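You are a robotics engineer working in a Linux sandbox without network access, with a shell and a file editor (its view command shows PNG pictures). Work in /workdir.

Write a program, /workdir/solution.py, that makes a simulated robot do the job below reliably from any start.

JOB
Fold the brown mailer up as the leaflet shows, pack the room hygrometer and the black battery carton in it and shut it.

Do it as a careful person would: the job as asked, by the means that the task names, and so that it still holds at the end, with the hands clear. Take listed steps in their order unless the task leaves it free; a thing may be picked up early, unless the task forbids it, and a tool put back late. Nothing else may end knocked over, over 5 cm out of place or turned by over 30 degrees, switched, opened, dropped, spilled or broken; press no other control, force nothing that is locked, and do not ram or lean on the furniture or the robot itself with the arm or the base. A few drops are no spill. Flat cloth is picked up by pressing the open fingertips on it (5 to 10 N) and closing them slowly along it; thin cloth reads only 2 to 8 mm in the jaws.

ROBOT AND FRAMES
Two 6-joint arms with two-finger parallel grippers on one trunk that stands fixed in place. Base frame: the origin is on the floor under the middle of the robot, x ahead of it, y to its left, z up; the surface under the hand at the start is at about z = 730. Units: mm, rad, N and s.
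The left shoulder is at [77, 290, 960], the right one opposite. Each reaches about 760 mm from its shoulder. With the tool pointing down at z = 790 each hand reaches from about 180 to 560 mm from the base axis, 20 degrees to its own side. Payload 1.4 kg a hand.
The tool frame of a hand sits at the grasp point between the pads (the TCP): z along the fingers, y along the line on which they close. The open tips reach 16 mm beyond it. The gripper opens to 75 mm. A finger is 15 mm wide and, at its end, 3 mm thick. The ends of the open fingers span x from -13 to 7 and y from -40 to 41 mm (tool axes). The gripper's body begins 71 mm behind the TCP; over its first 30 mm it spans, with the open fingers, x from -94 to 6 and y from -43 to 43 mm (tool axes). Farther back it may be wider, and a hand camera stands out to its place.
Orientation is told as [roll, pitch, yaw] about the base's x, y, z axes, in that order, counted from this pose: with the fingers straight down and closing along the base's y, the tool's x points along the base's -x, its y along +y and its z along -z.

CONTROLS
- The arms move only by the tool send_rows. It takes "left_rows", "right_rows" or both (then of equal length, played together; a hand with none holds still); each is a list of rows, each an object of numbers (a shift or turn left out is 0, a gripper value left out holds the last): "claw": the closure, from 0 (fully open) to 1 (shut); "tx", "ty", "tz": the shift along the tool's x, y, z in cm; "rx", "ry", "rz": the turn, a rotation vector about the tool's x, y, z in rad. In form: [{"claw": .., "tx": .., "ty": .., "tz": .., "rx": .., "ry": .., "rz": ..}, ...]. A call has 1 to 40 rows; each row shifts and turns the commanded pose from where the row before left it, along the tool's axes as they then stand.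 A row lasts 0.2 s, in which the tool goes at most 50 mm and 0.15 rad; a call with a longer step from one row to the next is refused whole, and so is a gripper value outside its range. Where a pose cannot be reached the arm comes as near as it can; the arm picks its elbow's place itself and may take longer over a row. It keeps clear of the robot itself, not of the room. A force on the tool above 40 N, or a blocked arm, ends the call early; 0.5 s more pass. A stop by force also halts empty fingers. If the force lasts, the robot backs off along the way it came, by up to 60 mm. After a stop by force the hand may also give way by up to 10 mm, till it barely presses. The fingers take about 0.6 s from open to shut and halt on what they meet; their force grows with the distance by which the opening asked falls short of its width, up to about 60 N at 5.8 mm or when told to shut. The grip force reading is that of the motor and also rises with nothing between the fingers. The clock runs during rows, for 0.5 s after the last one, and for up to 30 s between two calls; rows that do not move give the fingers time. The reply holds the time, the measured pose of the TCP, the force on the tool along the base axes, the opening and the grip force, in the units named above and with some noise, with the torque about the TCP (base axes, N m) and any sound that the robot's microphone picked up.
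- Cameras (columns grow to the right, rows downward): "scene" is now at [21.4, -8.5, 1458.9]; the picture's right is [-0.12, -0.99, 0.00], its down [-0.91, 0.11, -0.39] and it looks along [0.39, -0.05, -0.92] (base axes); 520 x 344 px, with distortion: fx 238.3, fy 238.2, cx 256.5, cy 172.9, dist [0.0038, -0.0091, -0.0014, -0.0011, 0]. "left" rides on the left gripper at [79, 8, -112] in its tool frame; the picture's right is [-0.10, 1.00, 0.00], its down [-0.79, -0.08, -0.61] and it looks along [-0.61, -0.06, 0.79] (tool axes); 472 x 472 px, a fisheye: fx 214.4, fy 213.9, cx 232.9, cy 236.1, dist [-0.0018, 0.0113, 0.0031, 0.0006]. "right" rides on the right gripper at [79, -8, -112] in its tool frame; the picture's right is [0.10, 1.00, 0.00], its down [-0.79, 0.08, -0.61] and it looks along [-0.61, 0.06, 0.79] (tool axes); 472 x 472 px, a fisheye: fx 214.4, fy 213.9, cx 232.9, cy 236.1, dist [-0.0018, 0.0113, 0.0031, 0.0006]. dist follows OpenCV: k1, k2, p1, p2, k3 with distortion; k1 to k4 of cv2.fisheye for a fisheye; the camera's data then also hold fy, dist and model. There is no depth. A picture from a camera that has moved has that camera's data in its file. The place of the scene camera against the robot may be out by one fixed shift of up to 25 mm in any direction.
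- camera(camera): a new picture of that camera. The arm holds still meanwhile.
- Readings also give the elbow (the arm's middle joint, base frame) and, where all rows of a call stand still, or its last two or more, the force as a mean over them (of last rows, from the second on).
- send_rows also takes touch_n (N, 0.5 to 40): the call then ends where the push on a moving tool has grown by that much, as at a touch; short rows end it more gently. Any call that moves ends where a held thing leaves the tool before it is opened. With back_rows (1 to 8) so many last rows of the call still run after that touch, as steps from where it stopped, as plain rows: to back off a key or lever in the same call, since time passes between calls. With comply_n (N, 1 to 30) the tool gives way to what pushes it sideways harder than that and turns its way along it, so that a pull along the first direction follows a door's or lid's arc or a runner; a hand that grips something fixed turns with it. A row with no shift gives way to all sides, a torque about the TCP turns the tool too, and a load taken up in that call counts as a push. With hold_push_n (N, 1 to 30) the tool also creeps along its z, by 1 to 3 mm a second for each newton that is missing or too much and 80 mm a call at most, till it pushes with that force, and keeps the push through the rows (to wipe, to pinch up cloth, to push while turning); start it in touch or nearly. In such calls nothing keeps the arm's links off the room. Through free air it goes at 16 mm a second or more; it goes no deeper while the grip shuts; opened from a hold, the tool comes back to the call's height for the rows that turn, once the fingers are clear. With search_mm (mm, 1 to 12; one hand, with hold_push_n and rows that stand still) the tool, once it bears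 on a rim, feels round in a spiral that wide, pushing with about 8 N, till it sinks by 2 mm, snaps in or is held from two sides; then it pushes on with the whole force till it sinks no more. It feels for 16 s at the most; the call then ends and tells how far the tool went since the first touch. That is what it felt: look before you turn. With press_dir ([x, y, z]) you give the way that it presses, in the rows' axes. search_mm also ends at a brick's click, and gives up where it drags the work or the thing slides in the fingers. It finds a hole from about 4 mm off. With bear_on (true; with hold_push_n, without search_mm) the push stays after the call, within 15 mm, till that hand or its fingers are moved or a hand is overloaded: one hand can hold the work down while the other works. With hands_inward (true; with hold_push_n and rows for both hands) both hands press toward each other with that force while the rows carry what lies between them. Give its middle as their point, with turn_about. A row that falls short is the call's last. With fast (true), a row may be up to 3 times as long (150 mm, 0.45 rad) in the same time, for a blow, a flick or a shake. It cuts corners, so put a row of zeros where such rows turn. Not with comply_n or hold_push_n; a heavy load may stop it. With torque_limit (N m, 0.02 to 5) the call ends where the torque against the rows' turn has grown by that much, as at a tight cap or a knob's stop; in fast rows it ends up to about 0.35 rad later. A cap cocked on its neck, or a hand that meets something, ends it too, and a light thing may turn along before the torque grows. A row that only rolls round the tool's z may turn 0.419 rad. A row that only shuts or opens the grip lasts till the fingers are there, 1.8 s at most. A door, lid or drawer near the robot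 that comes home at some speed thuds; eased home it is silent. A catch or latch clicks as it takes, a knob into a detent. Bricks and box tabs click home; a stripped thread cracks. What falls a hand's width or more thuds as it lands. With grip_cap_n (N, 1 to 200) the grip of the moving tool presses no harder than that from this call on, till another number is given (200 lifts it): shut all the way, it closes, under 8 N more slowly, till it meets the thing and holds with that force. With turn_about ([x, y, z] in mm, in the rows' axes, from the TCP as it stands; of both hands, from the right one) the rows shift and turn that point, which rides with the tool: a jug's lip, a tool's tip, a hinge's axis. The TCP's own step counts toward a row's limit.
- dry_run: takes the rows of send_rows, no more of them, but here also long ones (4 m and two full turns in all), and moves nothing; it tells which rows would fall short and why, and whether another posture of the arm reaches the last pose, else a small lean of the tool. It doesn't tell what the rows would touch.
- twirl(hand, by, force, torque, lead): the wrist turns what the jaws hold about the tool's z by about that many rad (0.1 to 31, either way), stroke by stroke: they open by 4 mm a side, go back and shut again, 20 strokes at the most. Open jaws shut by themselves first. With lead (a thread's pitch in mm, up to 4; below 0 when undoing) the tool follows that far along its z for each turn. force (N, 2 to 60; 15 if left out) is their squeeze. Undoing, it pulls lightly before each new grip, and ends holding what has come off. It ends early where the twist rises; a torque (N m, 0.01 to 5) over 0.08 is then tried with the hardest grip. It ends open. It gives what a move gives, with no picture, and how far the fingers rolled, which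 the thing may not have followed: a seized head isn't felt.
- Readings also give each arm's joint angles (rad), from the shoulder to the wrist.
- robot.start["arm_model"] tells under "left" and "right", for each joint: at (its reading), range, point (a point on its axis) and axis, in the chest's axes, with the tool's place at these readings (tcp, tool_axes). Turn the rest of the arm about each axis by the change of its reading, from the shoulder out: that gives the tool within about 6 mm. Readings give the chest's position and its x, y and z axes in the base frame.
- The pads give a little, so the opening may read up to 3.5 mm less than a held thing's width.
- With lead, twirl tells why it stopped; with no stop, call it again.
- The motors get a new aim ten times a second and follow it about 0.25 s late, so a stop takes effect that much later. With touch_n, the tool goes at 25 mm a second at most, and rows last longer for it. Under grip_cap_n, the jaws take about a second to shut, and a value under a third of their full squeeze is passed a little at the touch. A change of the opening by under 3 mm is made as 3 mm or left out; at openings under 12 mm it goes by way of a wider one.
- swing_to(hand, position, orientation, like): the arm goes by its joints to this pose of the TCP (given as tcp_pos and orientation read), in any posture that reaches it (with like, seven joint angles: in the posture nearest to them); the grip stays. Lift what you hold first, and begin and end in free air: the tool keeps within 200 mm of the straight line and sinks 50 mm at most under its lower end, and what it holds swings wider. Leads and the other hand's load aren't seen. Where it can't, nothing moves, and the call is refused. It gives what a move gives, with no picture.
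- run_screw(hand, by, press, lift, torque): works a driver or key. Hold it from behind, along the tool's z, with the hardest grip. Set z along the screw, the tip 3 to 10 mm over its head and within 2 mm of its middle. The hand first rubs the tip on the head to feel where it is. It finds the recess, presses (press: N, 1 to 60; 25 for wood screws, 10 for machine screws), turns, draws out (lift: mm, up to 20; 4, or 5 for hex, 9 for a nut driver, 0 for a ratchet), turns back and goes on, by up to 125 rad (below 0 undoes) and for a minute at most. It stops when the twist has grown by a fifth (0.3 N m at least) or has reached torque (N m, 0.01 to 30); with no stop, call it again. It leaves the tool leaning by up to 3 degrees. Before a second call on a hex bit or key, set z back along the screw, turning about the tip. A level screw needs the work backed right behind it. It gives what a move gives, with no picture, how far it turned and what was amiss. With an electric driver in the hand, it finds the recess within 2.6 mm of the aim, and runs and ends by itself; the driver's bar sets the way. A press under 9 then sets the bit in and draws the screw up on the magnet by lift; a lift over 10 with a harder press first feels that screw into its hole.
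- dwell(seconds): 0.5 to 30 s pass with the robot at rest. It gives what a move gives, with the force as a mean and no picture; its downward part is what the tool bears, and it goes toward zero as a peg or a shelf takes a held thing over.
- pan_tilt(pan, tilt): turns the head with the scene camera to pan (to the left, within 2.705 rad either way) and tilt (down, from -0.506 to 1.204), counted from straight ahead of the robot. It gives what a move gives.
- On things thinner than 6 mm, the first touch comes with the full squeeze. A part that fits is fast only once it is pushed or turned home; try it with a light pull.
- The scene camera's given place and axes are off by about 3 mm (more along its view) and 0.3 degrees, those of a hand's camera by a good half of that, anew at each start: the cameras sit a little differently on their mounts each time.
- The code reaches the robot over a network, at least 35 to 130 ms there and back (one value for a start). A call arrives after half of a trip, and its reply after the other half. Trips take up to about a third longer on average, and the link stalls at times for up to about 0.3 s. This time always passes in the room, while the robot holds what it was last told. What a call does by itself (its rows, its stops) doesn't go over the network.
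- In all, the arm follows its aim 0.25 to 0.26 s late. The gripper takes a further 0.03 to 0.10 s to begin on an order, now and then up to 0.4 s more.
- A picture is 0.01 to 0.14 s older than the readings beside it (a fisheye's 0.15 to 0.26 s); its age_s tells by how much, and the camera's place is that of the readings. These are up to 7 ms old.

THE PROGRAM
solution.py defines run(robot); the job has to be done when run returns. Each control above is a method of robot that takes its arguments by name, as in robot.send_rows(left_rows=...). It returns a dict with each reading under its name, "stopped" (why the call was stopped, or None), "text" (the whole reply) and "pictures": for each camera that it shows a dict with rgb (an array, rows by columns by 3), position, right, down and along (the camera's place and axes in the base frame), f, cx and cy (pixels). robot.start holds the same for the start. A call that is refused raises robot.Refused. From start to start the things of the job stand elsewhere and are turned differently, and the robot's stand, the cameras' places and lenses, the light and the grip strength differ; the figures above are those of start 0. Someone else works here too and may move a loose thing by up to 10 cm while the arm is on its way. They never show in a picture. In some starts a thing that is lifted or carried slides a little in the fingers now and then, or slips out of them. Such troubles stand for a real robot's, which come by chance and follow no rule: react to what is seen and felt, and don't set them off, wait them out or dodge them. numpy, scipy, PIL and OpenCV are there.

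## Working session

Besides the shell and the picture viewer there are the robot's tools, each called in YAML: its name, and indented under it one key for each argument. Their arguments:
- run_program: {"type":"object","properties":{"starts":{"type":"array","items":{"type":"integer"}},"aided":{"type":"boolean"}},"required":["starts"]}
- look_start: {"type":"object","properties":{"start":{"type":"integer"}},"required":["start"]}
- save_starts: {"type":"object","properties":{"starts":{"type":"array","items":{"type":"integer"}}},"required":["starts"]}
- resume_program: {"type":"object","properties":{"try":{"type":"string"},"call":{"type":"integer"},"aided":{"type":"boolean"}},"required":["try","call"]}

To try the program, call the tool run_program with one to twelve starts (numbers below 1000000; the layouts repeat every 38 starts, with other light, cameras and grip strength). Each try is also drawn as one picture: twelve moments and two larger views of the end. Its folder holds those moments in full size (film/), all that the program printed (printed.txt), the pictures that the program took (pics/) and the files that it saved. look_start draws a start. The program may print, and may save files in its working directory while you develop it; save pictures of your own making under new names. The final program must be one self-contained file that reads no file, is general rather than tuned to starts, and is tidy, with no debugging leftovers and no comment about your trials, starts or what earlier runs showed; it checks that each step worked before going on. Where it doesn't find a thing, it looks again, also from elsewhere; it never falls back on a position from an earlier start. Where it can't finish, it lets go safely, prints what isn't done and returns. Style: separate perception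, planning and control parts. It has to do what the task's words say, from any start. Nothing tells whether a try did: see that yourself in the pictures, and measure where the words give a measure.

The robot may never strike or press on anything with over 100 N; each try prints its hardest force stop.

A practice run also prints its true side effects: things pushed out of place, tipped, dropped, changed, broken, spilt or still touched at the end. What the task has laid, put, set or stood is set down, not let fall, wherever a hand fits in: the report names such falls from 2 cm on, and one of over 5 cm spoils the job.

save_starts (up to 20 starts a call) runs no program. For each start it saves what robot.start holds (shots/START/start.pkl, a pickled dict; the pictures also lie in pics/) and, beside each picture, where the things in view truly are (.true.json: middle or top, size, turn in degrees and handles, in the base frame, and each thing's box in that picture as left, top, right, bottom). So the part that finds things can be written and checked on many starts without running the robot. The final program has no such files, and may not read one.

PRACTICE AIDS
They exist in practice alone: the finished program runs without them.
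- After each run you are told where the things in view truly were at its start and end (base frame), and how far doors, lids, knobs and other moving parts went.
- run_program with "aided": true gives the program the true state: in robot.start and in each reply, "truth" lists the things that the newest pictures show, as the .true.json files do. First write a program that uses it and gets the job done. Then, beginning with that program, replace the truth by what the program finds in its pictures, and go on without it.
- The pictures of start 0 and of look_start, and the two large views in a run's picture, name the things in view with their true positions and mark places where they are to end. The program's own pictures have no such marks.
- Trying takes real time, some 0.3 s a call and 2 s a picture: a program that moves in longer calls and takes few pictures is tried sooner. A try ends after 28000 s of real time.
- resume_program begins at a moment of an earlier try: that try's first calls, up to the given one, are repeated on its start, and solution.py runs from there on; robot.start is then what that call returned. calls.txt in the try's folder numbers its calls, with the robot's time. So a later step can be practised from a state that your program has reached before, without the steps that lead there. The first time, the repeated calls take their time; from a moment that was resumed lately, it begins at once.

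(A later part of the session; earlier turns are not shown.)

```bash
cd /workdir; cat src/d_plan.py src/e_control.py
```

```text
from c_find import *

# ============================================================================================
# Planning: hand poses in the box frame, and where on the table the box should lie
# ============================================================================================

OPEN = 75.0
UPRIGHT = 88.0
EAR_LEVER = rad(60)
TIP = vec(1, 0, 16)
NO_FORCE = np.zeros(3)
TRUNK_X, TRUNK_Z = 144.0, (781.0, 859.0)
HAND_BALLS = np.array([(21, 10, 22, 9), (-97, 14, -23, 11), (-102, -47, -80, 12), (-101, 37, -85, 8),
                       (-55, -57, -89, 8), (-4, -57, -74, 11), (13, 50, -52, 7), (109, 37, -104, 2),
                       (107, 3, -132, 15), (-58, -50, -170, 12), (-60, 63, -163, 18), (-120, 28, -192, 18),
                       (-44, 0, -166, 30), (-44, 0, -201, 36)], float)


class Key:
    """A keyframe: the tool's point `tip` at p with these axes, pushing with `force`, the jaws at `gap`.
    What is left out stays. The way there is straight, or by the joints with swing."""

    def __init__(self, p=None, axes=None, force=None, gap=None, tip=None, rows=None, pace=20, swing=False):
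        self.p, self.axes, self.force, self.gap, self.tip = p, axes, force, gap, tip
        self.rows, self.pace, self.swing = rows, pace, swing


def hover(p, axes, tip=TIP):
    """A pose in free air with the jaws open."""
    return Key(p, axes, NO_FORCE, OPEN, tip, swing=True)


def at(hand, u, v, z):
    """A point on this hand's side of the box."""
    return vec(-SIDE[hand] * u, v, z)


def sided(hand, yaw, out=0.0, lean_v=0.0):
    """Like tool, mirrored for the left hand; out leans the hand away from the middle of the box."""
    return tool(-SIDE[hand] * yaw, SIDE[hand] * out, lean_v)


def finger(axes, gap, toward, x=5):
    """The end of the finger that lies toward a direction, as a point of the tool."""
    return vec(x, np.sign(axes[:, 1] @ toward) * gap / 2, 16)


def turned(p, axes, pivot, rotation, force=None):
    return Key(pivot + rotation @ (p - pivot), rotation @ axes, force)


def push_on(name, folds, angle, u, v):
    """The point behind a panel at this fold angle where a fingertip pushes it, and the push's way."""
    folds = {**folds, name: angle}
    return on_panel(name, folds, u, v, -4.5), panel_frames(folds)[0][INDEX[name]][:, 2]


def front_point(u, height, angle, off=0.0):
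    return on_panel("F", {"F": angle}, u, -HALF_WIDTH - height, off)


def pinch_axes(hand, lean):
    """The jaws across the front wall's free edge, leaning toward the lid."""
    return about(-X, lean) @ sided(hand, 90, 15)


def front_grip(hand, v=-HALF_WIDTH, z=28):
    return Key(at(hand, 72, v, z), sided(hand, 90, 28), tip=TIP)


def front_press_key(hand, v, lean, gap, force=NO_FORCE, back=0):
    """The jaws across the front wall, with the inner fingertip on the bottom at v."""
    axes = pinch_axes(hand, lean)
    return Key(at(hand, 70, v, CARD) + back * about(-X, lean) @ UP, axes, force, gap, finger(axes, gap + 6, Y, 6), rows=3)


def front_ear_key(hand, folds, angle, force=0.0, height=22):
    p, way = push_on(hand[0] + "fe", folds, angle, *at(hand, EAR_U + 45, -HALF_WIDTH - height, 0)[:2])
    return Key(p, sided(hand, np.interp(angle, (0, 180), (-55, 90)), 22), force * way, tip=TIP)


def back_ear_key(hand, folds, angle, force=0.0):
    p, way = push_on(hand[0] + "be", folds, angle, *at(hand, EAR_U + 40, HALF_WIDTH + 25, 0)[:2])
    return Key(p, sided(hand, 0, np.interp(angle, (90, 170), (48, 25))), force * way, tip=TIP)


def back_ear_grip(hand, folds, lean):
    p = on_panel(hand[0] + "be", folds, *at(hand, EAR_U + 42, HALF_WIDTH + 24, 0)[:2])
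    return Key(p, sided(hand, 0, -3, lean), tip=vec(-2, 0, 6))


def side_view(hand):
    """A pose from which the hand's camera looks along the front and the back wall."""
    return hover(at(hand, 160, -20, 120), sided(hand, 90, 28))


def wall_grip(hand, v=-8.0, z=14.0):
    return Key(at(hand, 104.5, v, z), sided(hand, 0, 0, 21), tip=TIP)


def rolled_folds(hand, angle):
    """The three creases of a side wall when its inner wall has turned by this angle."""
    outer, top = np.interp(angle, (0, 50, 104), (0, 36, 90)), np.interp(angle, (0, 50, 104, 195, 270), (0, 7, 7, 95, 90))
    return {hand[0] + "o": outer, hand[0] + "t": top, hand[0] + "i": angle - outer - top}


def roll_key(hand, angle):
    """The inner finger rolls the side wall over the ears; in the end the outer finger backs it."""
    folds, name = rolled_folds(hand, angle), hand[0] + "i"
    p, way = on_panel(name, folds, *at(hand, 226, -8, 0)[:2], -1.4), panel_frames(folds)[0][INDEX[name]][:, 2]
    gap, out = np.interp(angle, (50, 110), (0, 64)), 45
    if angle >= 170:
        span = at(hand, 110, -8, 18) - p
        gap, out = min(OPEN, norm(span)), deg(np.arctan2(-span[2], abs(span[0]))) * np.interp(angle, (235, 265), (1, 0))
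    force = np.interp(angle, (0, 100, 125, 180, 240), (1, 2, 4, 5, 0))
    return Key(p, sided(hand, 0, out, 21), force * way, gap, vec(0, -SIDE[hand] * gap / 2, 16), rows=3)


def set_down_key(hand, out, z):
    return Key(at(hand, 40, -7, z), sided(hand, 90, out, 6), tip=TIP)


def lid_grip(hand, folds):
    return Key(on_panel("L", folds, *at(hand, 72, 241, 0)[:2]), sided(hand, 90, 45), tip=TIP)


def wing_key(hand, folds, angle, force=0.0):
    p, way = push_on(hand[0] + "w", folds, angle, *at(hand, WING_U + 42, 214, 0)[:2])
    axes = sided(hand, np.interp(angle, (0, 60, 170), (70, 60, 0)), np.interp(angle, (0, 90, 170), (45, 40, 15)),
                 np.interp(angle, (60, 160), (0, 48)))
    return Key(p, axes, force * way, tip=TIP)


def wing_grip(hand, folds):
    name = hand[0] + "w"
    p = on_panel(name, folds, *at(hand, WING_U + 26, 178, 0)[:2])
    return Key(p, about(UP, SIDE[hand] * (folds[name] - 90)) @ sided(hand, 0, 0, 62), tip=TIP)


def wing_hover(hand, folds, aside=0):
    key = wing_grip(hand, folds)
    return hover(key.p - 50 * key.axes[:, 2] + at(hand, aside, 0, 15), key.axes)


def tuck_point(lid, tuck, u, out, off=-CARD / 2):
    """A point on the tuck flap, so far out from its crease; the lid's angle counts from upright."""
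    return on_panel("T", {"B": 90, "L": lid, "T": tuck}, u, HALF_WIDTH + WALL + LID + out, off)


def crease_key(hand, lid, tuck, gap=0.0):
    """The tuck flap in the jaws, turned about its crease."""
    p = tuck_point(lid, tuck, -60 * SIDE[hand], 30, 0)
    return Key(p, about(X, lid + tuck) @ sided(hand, 90, 48), gap=gap, tip=vec(5, 0, 16))


def wedge_key(hand, lid, tuck, lean, slack=0.0, force=0.0):
    """One fingertip on the tuck flap; the other is `slack` behind the lid."""
    upright, p = sided(hand, 90, np.interp(lid, (20, 70), (45, 25))), tuck_point(lid, tuck, 0, 40)
    across, behind = about(X, lean) @ Y, about(X, lid) @ Y
    gap = min(OPEN, (tuck_point(lid, 0, 0, 0) - p) @ behind / (across @ behind) + slack)
    return Key(p, about(X, lean) @ upright, -force * UP, gap, finger(upright, gap, -Y), rows=2)


def outline_points(names, step=15):
    """Points along the outlines of these panels as they lie flat."""
    outlines = [np.array(PANELS[name][1], float) for name in names]
    return np.concatenate([np.linspace(a, b, int(norm(b - a) / step) + 2)
                           for outline in outlines for a, b in zip(outline, np.roll(outline, 1, 0))])


def placed(points, place):
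    return points @ flat_turn(place[2]).T + place[:2]


BLANK = outline_points(NAMES)
SIDE_WALLS = outline_points(["base", "lo", "li", "ro", "ri"])
BOX_AND_WINGS = np.r_[outline_points(["base"]), [(-152, HALF_WIDTH), (152, HALF_WIDTH)]]


def hand_balls(hand, tcp, axes):
    return tcp + HAND_BALLS[:, :3] @ (axes * vec(1, SIDE[hand], 1)).T, HAND_BALLS[:, 3]


def ease(belief, place, hand, key):
    """How far a pose is from the arm's limits and from the trunk, in mm, with the box at this place."""
    box = about(UP, place[2])
    axes = box @ key.axes
    tcp = vec(*place[:2], TABLE_Z) + box @ key.p - axes @ key.tip
    q = solve_joints(hand, tcp, axes)
    q = None if q is None else belief.joints_for(hand, tcp, axes, q)
    if q is None:
        return -100.0
    centres, radii = hand_balls(hand, *chain(hand, q)[:2])
    ahead, past = centres[:, 0] - TRUNK_X, np.maximum(centres[:, 2] - TRUNK_Z[1], TRUNK_Z[0] - centres[:, 2])
    trunk = np.hypot(np.maximum(ahead, 0), np.maximum(past, 0)) + np.minimum(np.maximum(ahead, past), 0) - radii
    return min(200 * joint_margin(q), trunk.min())


class Needs:
    """What a step asks of the box's place: poses within easy reach, room around the footprint,
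    and the table under the points that are pressed on."""

    def __init__(self, poses, footprint, pressed, room=20.0, skew=45):
        self.poses, self.footprint, self.pressed, self.room = poses, footprint, np.array(pressed, float), room
        self.yaws = range(-90 - skew, -89 + skew, 5)

    def table_cost(self, table, place, least_room=-np.inf):
        room = max(table.room(placed(self.footprint, place)).min(), least_room)
        overhang = table.edge + 12 - placed(self.pressed, place)[:, 0].min()
        return 12 * max(0, 1 - room / self.room) + 1.5 * max(0, 4 - room) + 2 * max(0, overhang)

    def reach_cost(self, belief, place):
        least = min(ease(belief, place, hand, key) for hand, key in self.poses)
        return 0.6 * max(0, 30 - least) + 3 * max(0, 10 - least)

    def cost_here(self, table, belief):
        """The flat blank fits where it lies already, however tightly."""
        least_room = 12 if self.footprint is BLANK else -np.inf
        return self.table_cost(table, belief.place, least_room) + self.reach_cost(belief, belief.place)

    def best_place(self, table, belief):
        """The cost and the place (x, y, yaw) of the best choice; near and square places are preferred."""
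        here, choices = belief.place, []
        for place in (vec(x, y, yaw) for x in range(280, 450, 10) for y in range(-140, 141, 20) for yaw in self.yaws):
            effort = 0.02 * norm(place[:2] - here[:2]) + 0.04 * abs(wrapped(place[2] - here[2])) + 0.1 * abs(place[2] + 90)
            choices.append((effort + self.table_cost(table, place), place))
        best = np.inf, here
        for cost, place in sorted(choices, key=lambda choice: choice[0]):
            if cost >= best[0]:
                break
            best = min(best, (cost + self.reach_cost(belief, place), place), key=lambda choice: choice[0])
        return best


def stroke_toward(table, here, goal):
    """How far one drag takes the blank: it turns by 40 degrees at most, along the clearest way."""
    spin = wrapped(goal[2] - here[2])
    share = min(1, 40 / max(abs(spin), 1))
    end = here + share * vec(*(goal - here)[:2], spin)

    def cost(shift):
        rooms = [table.room(placed(BLANK, here + t * (end + shift - here))).min() for t in (0.25, 0.5, 0.75, 1)]
        return 0.05 * norm(shift) + sum(max(0, 15 - room) for room in rooms)

    shifts = [vec(x, y, 0) for x in range(-60, 61, 20) for y in range(-80, 81, 20)]
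    return end if share == 1 else end + min(shifts, key=cost)


BASE_CORNERS = [(u, v) for u in (-HALF_LENGTH, HALF_LENGTH) for v in (-HALF_WIDTH, HALF_WIDTH)]
EARS_IN = dict(lfe=90, rfe=90, lbe=90, rbe=90)


def pinch_needs(hand):
    start, end = pinch_axes(hand, -4), pinch_axes(hand, 40)
    poses = [Key(at(hand, 70, -144, 10), start, tip=finger(start, OPEN, -Y)),
             Key(front_point(70 * -SIDE[hand], 51, 133), end, tip=TIP), front_grip(hand, -76, 60),
             front_press_key(hand, -26, 42, 56)]
    return Needs([(hand, key) for key in poses], BLANK, [at(hand, 70, -144, 0)[:2]])


def ear_needs(hand):
    poses = [(OTHER[hand], front_grip(OTHER[hand], -76, 60)), (hand, front_ear_key(hand, {"F": 90}, -20)),
             (hand, back_ear_key(hand, {}, 25)), (hand, back_ear_key(hand, {}, 168))]
    return Needs(poses, BLANK, BASE_CORNERS)


def raise_needs():
    poses = []
    for hand in SIDE:
        grip = back_ear_grip(hand, EARS_IN, 4)
        raised = turned(grip.p, grip.axes, HALF_WIDTH * Y, about(X, 42))
        poses += [(hand, grip), (hand, Key(raised.p, raised.axes, tip=grip.tip))]
    return Needs(poses, BLANK, BASE_CORNERS)


def roll_needs():
    poses = [(hand, key) for hand in SIDE for key in (wall_grip(hand), *(roll_key(hand, a) for a in (20, 120, 200)))]
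    return Needs(poses, np.r_[SIDE_WALLS, [(-90, 220), (90, 220)]], BASE_CORNERS, skew=10)


def shut_needs():
    folds = {"B": 90}
    poses = [(hand, key) for hand in SIDE for key in (
        wall_grip(hand), set_down_key(hand, 10, 100), lid_grip(hand, folds), wing_key(hand, folds, -25), wing_key(hand, folds, 170))]
    poses += [("left", wing_hover("left", {"B": 90, "lw": 90})), ("right", crease_key("right", 2, 76)),
              ("right", wedge_key("right", 0, 30, 0, OPEN)), ("right", wedge_key("right", 75, 120, 49))]
    return Needs(poses, BOX_AND_WINGS, BASE_CORNERS, room=80.0, skew=10)


def grasp_axes(hand, yaw, out):
    return about(UP, yaw + 90 * SIDE[hand]) @ sided(hand, 90, out)


def grasp_choice(belief, hand, item, spot):
    """For an item at spot (u, v, yaw): the tool's turn against it, its outward lean and the width gripped."""
    choices = []
    for spin in (0, 90, 180, 270):
        width = item.size[spin % 180 // 90]
        for out in (10, 0, 20, 30) if width < OPEN - 12 else ():
            axes = grasp_axes(hand, spot[2] + spin, out)
            keys = [Key(vec(*spot[:2], z), axes, tip=TIP) for z in (0, 70)]
            least = min(ease(belief, belief.place, hand, key) for key in keys)
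            centres, radii = hand_balls(hand, keys[0].p - axes @ TIP, axes)
            room = (norm(centres[:, None, :2] - BOX_AND_WINGS[-2:], axis=2) - radii[:, None]).min()
            choices.append((min(least, 40) + min(room, 25) - 0.4 * abs(out - 10) - 0.8 * width, spin, out, width))
    return max(choices)[1:]


def lies_inside(item, spot):
    """Whether an item at spot (u, v, yaw) lies in the box, clear of where the wings and the tuck flap go."""
    corners = placed(np.array([(a, b) for a in (-0.5, 0.5) for b in (-0.5, 0.5)]) * item.size[:2], spot)
    return bool((np.abs(corners - vec(0, 6)) < vec(92, 64)).all())
from d_plan import *

# ============================================================================================
# Control: keyframes in the box frame, played on soft joints
# ============================================================================================

JOINT_STIFFNESS = vec(78, 75, 75, 15, 13, 10)
PARKED = {hand: vec(270, 480 * side, 970) for hand, side in SIDE.items()}


class Trouble(Exception):
    """A step did not go as planned."""


def joint_play(points):
    """The dead band of each joint; the shoulder's grows with the lever of the arm's weight."""
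    return vec(0.003, 0.003 + norm((points[4] - points[1])[:2]) / 22000, 0.012, 0.011, 0.010, 0.010)


class Arm:
    """What one arm has been told. Its command leads the wanted joint angles by the bend that the
    wanted force causes and by the friction's dead band."""

    def __init__(self, hand, reply):
        self.hand, self.gap, self.tip = hand, OPEN, TIP
        self.restart(*read_pose(reply, hand))

    def restart(self, p, axes):
        self.command = p, axes
        self.q = self.wanted = self.loaded = solve_joints(self.hand, p, axes)
        self.drift, self.bias, self.force = np.zeros(6), np.zeros(6), NO_FORCE

    def lead(self, q, force, tip):
        p, axes, points, joints = chain(self.hand, q)
        loaded = q + self.bias + np.cross(joints, p + axes @ tip - points) @ force / 1000 / JOINT_STIFFNESS
        self.drift = np.clip(self.drift + (loaded - self.loaded) / 0.002, -1, 1)
        self.wanted, self.loaded, self.force, self.tip = q, loaded, force, tip
        return chain(self.hand, np.clip(loaded + self.drift * joint_play(points), JOINT_LOW + 0.01, JOINT_HIGH - 0.01))[:2]

    def rows_needed(self, p, axes):
        return max(norm(p - self.command[0]) / 49, norm(rotvec_of(self.command[1].T @ axes)) / 0.147)

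    def rows_to(self, p, axes, gap, count):
        start, start_axes = self.command
        spin, rows = rotvec_of(start_axes.T @ axes) / count, []
        for k in range(count):
            shift = (start_axes @ turn(spin * k)).T @ (p - start) / count / 10
            rows.append(dict(zip(("tx", "ty", "tz", "rx", "ry", "rz", "claw"), map(float, [*shift, *spin, np.clip(1 - gap / OPEN, 0, 1)]))))
        self.command, self.gap = (p, axes), gap
        return rows


class Rig:
    """The robot, with what is believed about it and about the box."""

    def __init__(self, robot):
        self.robot, self.reply, self.belief = robot, robot.start, Belief()
        self.arms = {hand: Arm(hand, robot.start) for hand in SIDE}
        self.clicks, self.strength, self.overview, self.first_place = 0, 0.0, None, None
        self.laden, self.ear_creep = None, 4.5

    def in_box(self, hand, q, tip):
        p, axes = self.belief.true_pose(hand, q)
        return self.belief.axes.T @ (p + axes @ tip - self.belief.origin), self.belief.axes.T @ axes

    def where(self, hand, tip=None):
        arm = self.arms[hand]
        return self.in_box(hand, arm.q, arm.tip if tip is None else tip)

    def aim(self, hand, tip=None):
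        arm = self.arms[hand]
        return self.in_box(hand, arm.wanted, arm.tip if tip is None else tip)

    def gap(self, hand):
        return self.reply[hand + "_finger_gap"]

    def height(self, hand):
        return self.reply[hand + "_tcp_pos"][2]

    def squeeze(self, hand):
        return self.reply[hand + "_finger_force"]

    def force(self, hand):
        """The force that the hand has been told to push with."""
        return self.belief.axes.T @ self.arms[hand].force

    def torque(self, hand):
        return self.belief.axes.T @ self.reply[hand + "_wrist_torque"]

    def joints(self, hand, p, axes, tip=TIP):
        axes = self.belief.axes @ axes
        return self.belief.joints_for(hand, self.belief.origin + self.belief.axes @ p - axes @ tip, axes,
                                      self.arms[hand].wanted)

    def joints_near(self, hand, p, axes, tip, q):
        """Joint angles within the limits that bring the tip to p, with the tool a little tilted."""
        def miss(q):
            there, turned_axes = self.in_box(hand, q, tip)
            return np.r_[there - p, 30 * rotvec_of(axes.T @ turned_axes)]

        low, high = JOINT_LOW + 0.03, JOINT_HIGH - 0.03
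        best = least_squares(miss, np.clip(q, low, high), bounds=(low, high), max_nfev=25)
        if norm(best.fun[:3]) > 4 or norm(best.fun[3:]) > 30 * rad(20):
            raise Trouble(f"the {hand} hand cannot reach far enough")
        return best.x

    def reaches(self, hand, key, margin=0.04):
        tip = self.arms[hand].tip if key.tip is None else key.tip
        return bool(joint_margin(self.joints(hand, key.p, key.axes, tip)) > margin)

    def plan(self, hand, keys):
        """One state of the arm for each row: joints, force, tip and gap."""
        arm, states = self.arms[hand], []
        q, force, tip, gap = arm.wanted, arm.force, arm.tip, arm.gap

        def reach(p, axes):
            joints = self.joints(hand, p, axes, tip)
            return joints if joint_margin(joints) > 0.03 else self.joints_near(hand, p, axes, tip, q if joints is None else joints)

        for key in keys:
            tip = tip if key.tip is None else vec(*key.tip)
            p, axes = self.in_box(hand, q, tip)
            shift = np.zeros(3) if key.p is None else vec(*key.p) - p
            spin = np.zeros(3) if key.axes is None else rotvec_of(axes.T @ key.axes)
            push = np.zeros(3) if key.force is None else self.belief.axes @ vec(*key.force) - force
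            widen = 0 if key.gap is None else key.gap - gap
            stride = reach(p + shift, axes @ turn(spin)) - q
            count = key.rows or int(np.ceil(max(0.1, norm(shift) / (35 if key.swing else key.pace), norm(spin) / 0.12,
                                                norm(push) / 5, np.abs(stride).max() / 0.12)))
            for t in np.arange(1, count + 1) / count:
                joints = q + stride * t if key.swing else reach(p + shift * t, axes @ turn(spin * t))
                states.append((joints, force + push * t, tip, gap + widen * t))
            q, force, gap = q + stride, force + push, gap + widen
        return states

    def play(self, keys, rest=1, carrying=False, **options):
        """Plays keyframes for one or both hands, then rests for some rows. Card that slides in the
        jaws ends a call early; unless something is being carried, the rest is then played on."""
        plans = {hand: self.plan(hand, keys[hand]) for hand in keys}
        for hand in keys:
            if any(key.swing for key in keys[hand]):
                self.arms[hand].bias, self.belief.residue[hand] = np.zeros(6), np.zeros(6)
        k, length = 0, max(map(len, plans.values())) + rest
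        while k < length:
            rows, played = {hand: [] for hand in plans}, []
            while k < length and len(played) < 32:
                states = {hand: plan[min(k, len(plan) - 1)] for hand, plan in plans.items()}
                goals = {hand: self.arms[hand].lead(*states[hand][:3]) for hand in plans}
                count = int(np.ceil(max(0.1, *(self.arms[hand].rows_needed(*goals[hand]) for hand in plans))))
                for hand in plans:
                    rows[hand] += self.arms[hand].rows_to(*goals[hand], states[hand][3], count)
                k += 1
                played += [k] * count
            stop = self.send(rows, options)
            if not stop:
                continue
            for hand, arm in self.arms.items():
                if hand in keys or self.reply["stopped"]:
                    arm.command = read_pose(self.reply, hand)
            if carrying or "left the tool" not in stop:
                for hand in keys:
                    self.arms[hand].restart(*read_pose(self.reply, hand))
                raise Trouble(stop)
            k, options = min(played[int(re.search(r"\d+", stop).group()) - 1], length - 1), {}
            plans = {hand: plans.get(hand) or self.plan(hand, [Key()]) for hand in SIDE}

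    def send(self, rows, options):
        """Returns why the rows were cut short, if they were."""
        self.read(self.robot.send_rows(**{hand + "_rows": rows[hand] for hand in rows}, **options))
        return self.reply["stopped"] or ("a pose was out of reach" if "out of reach" in self.reply["text"] else None)

    def read(self, reply):
        self.reply = reply
        self.clicks += len(re.findall(r"heard:.*click", reply["text"]))
        self.strength = max(self.strength, *map(self.squeeze, SIDE))
        for hand, arm in self.arms.items():
            q = solve_joints(hand, *read_pose(reply, hand))
            arm.q = arm.wanted if q is None else q

    def move(self, hand, *keys, **options):
        self.play({hand: keys}, **options)

    def trim(self, hand, *keys, **options):
        """Moves on from rest in free air, making up for what the arm now lags."""
        arm = self.arms[hand]
        arm.bias = arm.bias + 0.7 * np.clip(arm.wanted - arm.q, -0.02, 0.02)
        self.move(hand, *(keys or [Key()]), **options)

    def follow(self, hand, key, **options):
        """Like trim, under load: it also makes up for what the load bends the arm."""
        arm = self.arms[hand]
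        arm.bias = np.clip(arm.bias + 0.8 * (arm.wanted - arm.q), -0.16, 0.16)
        self.move(hand, key, **options)

    def park(self, *hands):
        """Swings hands out to the sides, where they hide nothing and are in nobody's way."""
        box, keys = self.belief.axes, {}
        for hand in hands:
            p, axes = self.aim(hand, TIP)
            aside = Key(at(hand, 250, min(p[1], -10), max(p[2], 110)), axes, tip=TIP)
            keys[hand] = [hover(box.T @ (PARKED[hand] - self.belief.origin), box.T @ TOOL_DOWN)]
            if self.belief.folds["B"] > 30 and abs(p[0]) < 250 and self.reaches(hand, aside):
                keys[hand].insert(0, aside)
        self.play(keys)

    def home(self, hand):
        """Parks a hand by the robot's own swing, which also tells where its command stands."""
        self.read(self.robot.swing_to(hand=hand, position=PARKED[hand].tolist(), orientation=[0, 0, 0]))
        self.arms[hand].restart(*(read_pose(self.reply, hand) if self.reply["stopped"] else (PARKED[hand], TOOL_DOWN)))

    def picture(self, name):
        return self.robot.camera(camera=name)["pictures"][name]

    def view(self, name, picture):
        if name not in SIDE:
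            return View(picture)
        tcp, axes = read_pose(self.reply, name)
        mount = self.belief.mount
        if mount[name] is None and self.gap(name) > OPEN - 0.6:
            mount[name] = mount_offset(picture, tcp, axes)
        return View(picture, tcp, 0.0 if mount[name] is None else axes @ mount[name])

    def look(self, name, guesses=({},), picture=None, places=None):
        """Updates the belief from a picture, trying each guess at the folds and at the box's place."""
        view = self.view(name, picture or self.picture(name))
        q = self.arms[name].q if name in SIDE else None
        noise = 0.3 if q is None else 1 + norm(self.arms[name].force) / 10
        return self.belief.update(name, view, q, noise, guesses, places or [self.belief.place])

    def see(self, hand, guesses=({},)):
        """Looks with a hand's camera; where the box is not as believed, searches ever farther."""
        picture = self.picture(hand)
        if self.look(hand, guesses, picture):
            return
        self.belief.disturb(12, 4)
        if not self.look(hand, guesses, picture):
            self.search(guesses)
            self.look(hand, guesses, picture)

    def search(self, guesses=({},)):
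        """Finds the box again with the scene camera."""
        picture, here = self.picture("scene"), self.belief.place
        self.belief.disturb(20, 7)
        around = [here + vec(x, y, yaw) for x in range(-100, 101, 50) for y in range(-100, 101, 50) for yaw in (-15, 0, 15)]
        if not (self.look("scene", guesses, picture) or self.look("scene", guesses[:1], picture, around)):
            raise Trouble("the mailer was not found")

    def approach(self, hand, key, *before, guesses=({},)):
        """Swings to a pose in free air and looks from there; follows the box if it has been moved."""
        for _ in range(3):
            self.move(hand, *before, key)
            self.see(hand, guesses)
            if norm(self.where(hand)[0] - key.p) < 20:
                return
            before = ()

    def top_view(self, name, picture, corner, cell, shape):
        if name in SIDE:
            view, error = self.view(name, picture), self.belief.arm_error(name, self.arms[name].q)
        else:
            view, error = View(picture), self.belief.mean[self.belief.ERROR[name]]
        return TopView(view.placed(vec(0, 0, 0, *error)), view.rgb, corner, cell, shape)

    def table(self):
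        top = self.top_view("scene", self.overview, *WHOLE_TABLE)
        return Table(top, placed(BLANK, self.first_place))
```

```bash
cd /workdir; sed -n 1,330p src/f_steps.py
```

```text
from e_control import *

# ============================================================================================
# Control: the single moves of the job
# ============================================================================================


def grip(rig, hand, thinnest=0.6, thickest=4.5):
    """Shuts the jaws with their full force and checks that they hold card."""
    for attempt in range(4):
        if rig.gap(hand) < thickest and rig.squeeze(hand) > 0.8 * rig.strength:
            break
        if attempt % 2:
            rig.move(hand, Key(gap=thickest + 5, rows=2))
        elif rig.gap(hand) < thickest:
            rig.move(hand, Key(gap=0), grip_cap_n=25)
        rig.move(hand, Key(gap=0), rest=3, grip_cap_n=200)
    if not thinnest < rig.gap(hand) < thickest:
        raise Trouble(f"the {hand} hand missed its grip")


def let_go(rig, hand, by=70, gap=40):
    p, axes = rig.aim(hand)
    rig.move(hand, Key(force=NO_FORCE), Key(gap=gap, rows=3), Key(p - axes[:, 2] * by), Key(gap=OPEN, rows=2),
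             grip_cap_n=200)


def withdraw(rig, hand):
    """Frees a hand from wherever it is and parks it, by whichever moves work."""
    def release():
        if rig.laden == hand and rig.gap(hand) > 30:
            p = rig.aim(hand, TIP)[0]
            clear = set_down_key(hand, 0, p[2]).p if abs(p[0]) < HALF_LENGTH else at(hand, max(190, abs(p[0])), *p[1:])
            rig.move(hand, Key(clear, tip=TIP))
            set_down(rig, hand, clear)
        let_go(rig, hand, 60, min(OPEN, rig.gap(hand) + 20))

    def rise():
        p = rig.aim(hand, TIP)[0]
        rig.move(hand, Key(p + max(20, 110 - p[2]) * UP, force=NO_FORCE, tip=TIP))

    away = norm(read_pose(rig.reply, hand)[0] - PARKED[hand]) > 60
    for step in [release, rise, lambda: rig.park(hand)] * int(away) + [lambda: rig.home(hand)]:
        try:
            step()
        except (Trouble, rig.robot.Refused):
            continue
    rig.laden = None if rig.laden == hand else rig.laden


def fold_choices(name):
    """The ways in which a fold may lie; a side wall counts as one."""
    if name[1:] != "o":
        return [{name: angle} for angle in (0, 15, 32, 50, 70, 89)]
    states = (0, 0, 0), (20, 5, 5), (45, 20, 20), (50, 48, 50), (70, 60, 70), (90, 82, 98)
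    return [dict(zip((name, name[0] + "t", name[0] + "i"), angles)) for angles in states]


def overlook(rig, hand, x, y):
    """Holds a hand's camera high over a spot of the table."""
    box = rig.belief.axes
    rig.move(hand, hover(box.T @ (vec(x, y, 940) - rig.belief.origin), box.T @ TOOL_DOWN, np.zeros(3)), rest=2)


def take_stock(rig, names):
    """Finds the box again and measures these folds afresh, from above."""
    def doubt(name):
        rig.belief.expect(8, **{fold: rig.belief.folds[fold] for fold in fold_choices(name)[0]})

    for name in names:
        doubt(name)
    rig.search()
    for hand, side in SIDE.items():
        overlook(rig, hand, 300, np.clip(rig.belief.place[1] + 110 * side, -200, 200))
        picture = rig.picture(hand)
        for name in names:
            if name[0] != OTHER[hand][0]:
                doubt(name)
                rig.look(hand, [{}, *fold_choices(name)], picture)
        rig.park(hand)


def measure(rig, hand, name, *angles):
    """The angle of a fold, which should lie near one of these."""
    rig.belief.expect(7, **{name: angles[0]})
    rig.see(hand, [{name: angle} for angle in angles])
    return rig.belief.folds[name]


def motion_to(belief, place):
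    """The shift in the box frame and the degrees of turn that take the box to a place."""
    return belief.axes.T @ vec(*(place - belief.place)[:2], 0), wrapped(place[2] - belief.place[2])


def drag(rig, place):
    """Slides the flat blank to a place under the shut fingertips of both hands."""
    belief = rig.belief
    shift, spin = motion_to(belief, place)
    square = belief.axes.T @ about(UP, -90)
    middle = square @ Y * np.clip(370 - (belief.place[0] + place[0]) / 2, -30, 40)
    spots = {hand: middle + about(UP, -spin / 2) @ square @ at(hand, 112, 0, CARD) for hand in SIDE}
    if belief.folds["F"] > 4:
        spots = {hand: np.maximum(spot, vec(-np.inf, -35, 0)) for hand, spot in spots.items()}
    for _ in range(3):
        rig.play({hand: [hover(spots[hand] + 70 * UP, square @ sided(hand, 60, 14, 8))] for hand in SIDE})
        before = belief.place
        for hand in SIDE:
            rig.see(hand)
        if norm(belief.place - before) < 25:
            break
    shift, spin = motion_to(belief, place)
    rig.play({hand: [Key(spots[hand] + 8 * UP, gap=0), Key(spots[hand], rows=2), Key(force=-5 * UP)] for hand in SIDE})
    shares = np.linspace(0, 1, int(max(2, norm(shift) / 15, abs(spin) / 5)) + 1)
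    paths = {hand: [about(UP, spin * t) @ rig.where(hand)[0] + shift * t for t in shares] for hand in SIDE}
    rig.play({hand: [Key(b, force=3.6 * unit(b - a) - 5 * UP, rows=1) for a, b in zip(path, path[1:])]
              for hand, path in paths.items()}, rest=2)
    for _ in range(3):
        lags = {hand: (paths[hand][-1] - rig.where(hand)[0]) * vec(1, 1, 0) for hand in SIDE}
        if max(map(norm, lags.values())) > 4:
            rig.play({hand: [Key(rig.aim(hand)[0] + lag, pace=8)] for hand, lag in lags.items()}, rest=2)
    ends = {hand: rig.where(hand)[0] * vec(1, 1, 0) for hand in SIDE}
    rig.play({hand: [Key(end + CARD * UP, force=-3 * UP, rows=2), Key(end + 70 * UP, force=NO_FORCE), Key(gap=OPEN, rows=2)]
              for hand, end in ends.items()})
    belief.move_to(place, 10, 5)
    for hand in SIDE:
        rig.see(hand)


def carry(rig, hands, place):
    """Slides the box that these hands hold to a place."""
    (shift, spin), keys = motion_to(rig.belief, place), {}
    shares = np.linspace(0, 1, int(max(norm(shift) / 10, abs(spin) / 3)) + 2)[1:]
    for hand in hands:
        p, axes = rig.aim(hand)
        way = [Key(about(UP, spin * t) @ p + shift * t, about(UP, spin * t) @ axes, rows=1) for t in shares]
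        keys[hand] = [Key(force=NO_FORCE, rows=2), *way, Key(force=rig.force(hand), rows=2)]
    rig.play(keys, rest=2)
    rig.belief.move_to(place, 6, 3)
    rig.see(hands[0])


def pinch_front(rig, hand):
    """One fingertip pins the blank at the front crease; the other takes the front wall's free edge
    and levers it up. The first time this only sets the crease; then the wall is gripped and raised."""
    u, angle, lean = -70 * SIDE[hand], rig.belief.folds["F"], -4
    edge, axes = front_point(u, WALL, angle) * vec(1, 1, 0), pinch_axes(hand, lean)
    gap = WALL * np.cos(rad(angle)) + 5

    def inner(gap):
        return finger(axes, gap, Y, 6)

    rig.approach(hand, hover(edge - 14 * Y + 30 * UP, axes, finger(axes, OPEN, -Y, 6)))
    rig.trim(hand, Key(edge - 8 * Y + 12 * UP, gap=gap, tip=finger(axes, gap, -Y, 6)))
    rig.move(hand, Key(edge - 8 * Y, rows=2), Key(force=-6 * UP, rows=2), Key(edge + 9 * Y, force=5 * Y - 6 * UP, rows=4),
             Key(force=5 * Y - 22 * UP), Key(force=-22 * UP, rows=1))
    while lean < 3 and rig.torque(hand)[0] < -0.1:
        lean += 0.6
        rig.move(hand, Key(axes=pinch_axes(hand, lean)))
    rig.move(hand, Key(gap=0, rows=1), grip_cap_n=7)
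    tip, leaning = inner(rig.gap(hand)), pinch_axes(hand, lean + 42)
    pivot = rig.aim(hand, tip)[0]
    rig.move(hand, Key(pivot, pinch_axes(hand, lean + 3), tip=tip, rows=2), rest=0)
    rig.move(hand, Key(pivot, pinch_axes(hand, lean + 10), rows=3), rest=0, grip_cap_n=17)
    rig.move(hand, Key(pivot, leaning, -18 * UP), rest=0)
    if angle < 9:
        rig.move(hand, Key(pivot, force=-12 * UP, gap=OPEN, tip=inner(OPEN), rows=2), Key(pivot + 20 * UP, force=NO_FORCE),
                 Key(pivot + 45 * UP, pinch_axes(hand, 5)), grip_cap_n=200)
        rig.belief.disturb(12, 2)
        return measure(rig, hand, "F", 12, 0, 24)
    depth = WALL * np.sin(rad(angle)) - 1

    def closing(gap):
        p = front_point(pivot[0], WALL - np.hypot(gap, depth), lean + 45 + deg(np.arctan2(depth, gap)), CARD / 2)
        return Key(p, leaning, -7 * UP, gap, inner(gap), rows=2)

    rig.move(hand, Key(force=-10 * UP, gap=54, tip=inner(54), rows=2))
    rig.move(hand, *map(closing, (42, 30, 20, 12, 6, 0)), rest=8, grip_cap_n=200)
    rig.move(hand, Key(front_point(u, WALL - depth, 105), pinch_axes(hand, 15)),
             Key(front_point(u, WALL - depth, 85), pinch_axes(hand, 0), -2 * UP), Key(gap=50, rows=2),
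             Key(front_point(u, 85, 90), force=NO_FORCE), Key(gap=OPEN, rows=1))
    rig.belief.disturb(12, 3)
    return measure(rig, hand, "F", 70, 50, 30, 10)


def hold_front(rig, hand):
    v = front_point(0, WALL / 2, rig.belief.folds["F"])[1]
    above = front_grip(hand, v, 95)
    rig.approach(hand, hover(above.p, above.axes))
    rig.trim(hand, Key(front_grip(hand, v).p, gap=60))
    rig.move(hand, Key(front_grip(hand).p, gap=0, rows=5), rest=3, grip_cap_n=200)
    grip(rig, hand)
    rig.move(hand, Key(force=-8 * UP))
    rig.belief.expect(4, F=89)
    rig.belief.disturb(3, 1)


def leave_front(rig, hand):
    p = rig.aim(hand)[0]
    rig.move(hand, Key(force=NO_FORCE), Key(p - 8 * Y, gap=50, rows=3), Key(p - 10 * Y + 70 * UP), Key(gap=OPEN, rows=1))
    rig.belief.disturb(4, 1)
    measure(rig, hand, "F", 78, 70, 86)


def press_front(rig, hand):
    """One fingertip pins the bottom while the other bends the front wall in as far as it goes."""
    edge = front_point(0, WALL, rig.belief.folds["F"])
    v = min(-24, edge[1] + 74 - 0.27 * edge[2])

    def key(*how, back=0):
        return front_press_key(hand, v, *how, back=back)

    above = key(15, OPEN, back=55)
    rig.approach(hand, hover(above.p, above.axes, above.tip))
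    rig.trim(hand, key(15, OPEN, back=8), key(15, OPEN), key(15, OPEN, -16 * UP), key(30, 68, -18 * UP),
             key(42, 56, 2 * Y - 20 * UP), key(42, 40, 4 * Y - 20 * UP), key(42, 28, 5 * Y - 20 * UP),
             key(42, 0.42 * (v + HALF_WIDTH) - 3, 6 * Y - 20 * UP), rest=8)
    rig.move(hand, key(42, 40, 2 * Y - 16 * UP), key(25, 70, -12 * UP), key(10, OPEN, -8 * UP), key(10, OPEN), key(5, OPEN, back=80))
    rig.belief.disturb(5, 2)
    return measure(rig, hand, "F", 78, 70, 86)


def tilted(rig, hand, angle, force):
    """The held box tilted about its bottom edge on this hand's side."""
    return turned(*rig.aim(hand), at(hand, HALF_LENGTH, 0, 0), about(-SIDE[hand] * Y, angle), -force * UP)


def reach_under(rig, hand, u, v, axes):
    """The other hand tilts the box while this hand's shut fingers slip under a flap, up to (u, v)."""
    holder = OTHER[hand]
    rig.approach(hand, hover(at(hand, u + 45, v, 55), axes))
    rig.trim(hand, Key(at(hand, u + 50, v, 45), gap=0, rows=3))
    level = Key(*rig.aim(holder), rig.force(holder))
    rig.move(hand, Key(at(hand, u + 55, v, 22)), rest=0)
    rig.move(holder, tilted(rig, holder, 9, 3), rest=2)
    rig.move(hand, Key(at(hand, u + 30, v, 13)), Key(at(hand, u, v, 11)), rest=2)
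    rig.move(holder, level)


def fold_front_ear(rig, hand):
    name, folds = hand[0] + "fe", rig.belief.folds
    first = min(folds[name], 90) - 20
    above = front_ear_key(hand, folds, first, height=110)
    rig.approach(hand, hover(above.p, above.axes))
    folds = rig.belief.folds
    rig.move(hand, Key(front_ear_key(hand, folds, first).p, gap=0))
    rig.move(hand, *(front_ear_key(hand, folds, angle, 1) for angle in np.linspace(first + 20, 168, 9)), rest=2)
    rig.move(hand, *(front_ear_key(hand, folds, angle) for angle in (142, 116, 90, 64)))
    rig.move(hand, Key(rig.aim(hand)[0] + at(hand, 15, 0, 80)), Key(gap=OPEN, rows=2))
    return measure(rig, hand, name, 90, 60, 30, 0)


def fold_back_ear(rig, hand):
    """Folds the ear while the back wall still lies flat."""
    name, folds = hand[0] + "be", rig.belief.folds
    start = back_ear_key(hand, folds, max(25, folds[name] - 20))
    if folds[name] < 30:
        reach_under(rig, hand, 143, HALF_WIDTH + 25, start.axes)
    else:
        rig.approach(hand, hover(start.p + at(hand, 45, 0, 40), start.axes))
        rig.trim(hand, Key(start.p + at(hand, 30, 0, 0), gap=0))
    rig.move(hand, start, *(back_ear_key(hand, folds, angle, 1.5) for angle in np.linspace(max(25, folds[name]), 168, 8)),
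             back_ear_key(hand, folds, 168, 3), rest=2)
    rig.move(hand, *(back_ear_key(hand, folds, angle) for angle in (140, 115, 90, 65)), Key(at(hand, 135, 90, 100)),
             Key(gap=OPEN, rows=2))
    return measure(rig, hand, name, 88, 60, 30, 0)


def hold_back_ear(rig, hand):
    def above(lean):
        key = back_ear_grip(hand, rig.belief.folds, lean)
        return hover(key.p + 42 * UP, key.axes, key.tip)

    leans = max(-12, rig.belief.folds["B"] - 55) + np.arange(0, 30, 2)
    lean = next((lean for lean in leans if rig.reaches(hand, above(lean), 0.1)), leans[-1])
    rig.approach(hand, above(lean))
    folds, name = rig.belief.folds, hand[0] + "be"
    rig.trim(hand, Key(back_ear_grip(hand, folds, lean).p, gap=50),
             Key(back_ear_grip(hand, {**folds, name: 90}, lean).p, gap=10, rows=4))
    grip(rig, hand)
    rig.move(hand, Key(force=-8 * UP))
    rig.belief.expect(4, **{name: 91})


def turn_back(rig, hand):
    """Raises the back wall by its held ear, as far toward the front wall's angle as the arm can go."""
    angle, last, keys = rig.belief.folds["B"], rig.belief.folds["F"], []
    for goal in np.linspace(angle, last, int(abs(last - angle) / 5) + 2)[1:]:
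        key = back_key(rig, hand, goal)
        key.tip = rig.arms[hand].tip
        if goal > angle + 50 or ease(rig.belief, rig.belief.place, hand, key) < 10:
            break
        keys.append((goal, key))
    if not keys:
        raise Trouble("the back wall is out of reach")
    rig.move(hand, *(key for _, key in keys), rest=2)
    rig.belief.expect(4, B=keys[-1][0])
    rig.belief.disturb(5, 2)


def back_key(rig, hand, angle):
    """The hand that holds a back ear, once it has turned the back wall to this angle."""
    return turned(*rig.aim(hand), HALF_WIDTH * Y, about(X, angle - rig.belief.folds["B"]))


def look_along(rig, hand, guesses=({},)):
    rig.approach(hand, side_view(hand), Key(side_view(hand).p, tip=TIP, pace=35), guesses=guesses)


def match_back(rig, hand):
    """Leans the held back wall a little farther out than the front wall, watched by the other hand's
    camera: in the clamp the front ear creeps, and so falls behind."""
    rig.belief.expect(3, F=rig.belief.folds["F"])
    look_along(rig, OTHER[hand])
    for _ in range(3):
        angle = rig.belief.folds["F"] - rig.ear_creep
        if abs(angle - rig.belief.folds["B"]) > 1.5:
            rig.move(hand, back_key(rig, hand, angle), rest=2)
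            measure(rig, OTHER[hand], "B", angle)


def clamp_ears(rig, hand):
    """Takes both ears of one side in one grip and draws them down till the front and the back wall
    stand, so that the other hand can let go. Returns the hand's height for upright walls."""
    holder, axes = OTHER[hand], sided(hand, 0, 0, 22)
    match_back(rig, holder)
    rig.approach(hand, hover(at(hand, 105, 0, 18) - 85 * axes[:, 2], axes))
    drop, lag = EAR_LEVER * (UPRIGHT - 1 - rig.belief.folds["B"]), rig.belief.folds["F"] - rig.belief.folds["B"]
    rig.trim(hand, Key(at(hand, 105, 0, 7 + drop), gap=30), rest=2)
    rig.trim(hand, Key(gap=0), rest=6, grip_cap_n=12)
    low, upright = rig.where(hand)[0] - drop * UP, back_key(rig, holder, UPRIGHT - 1)
```

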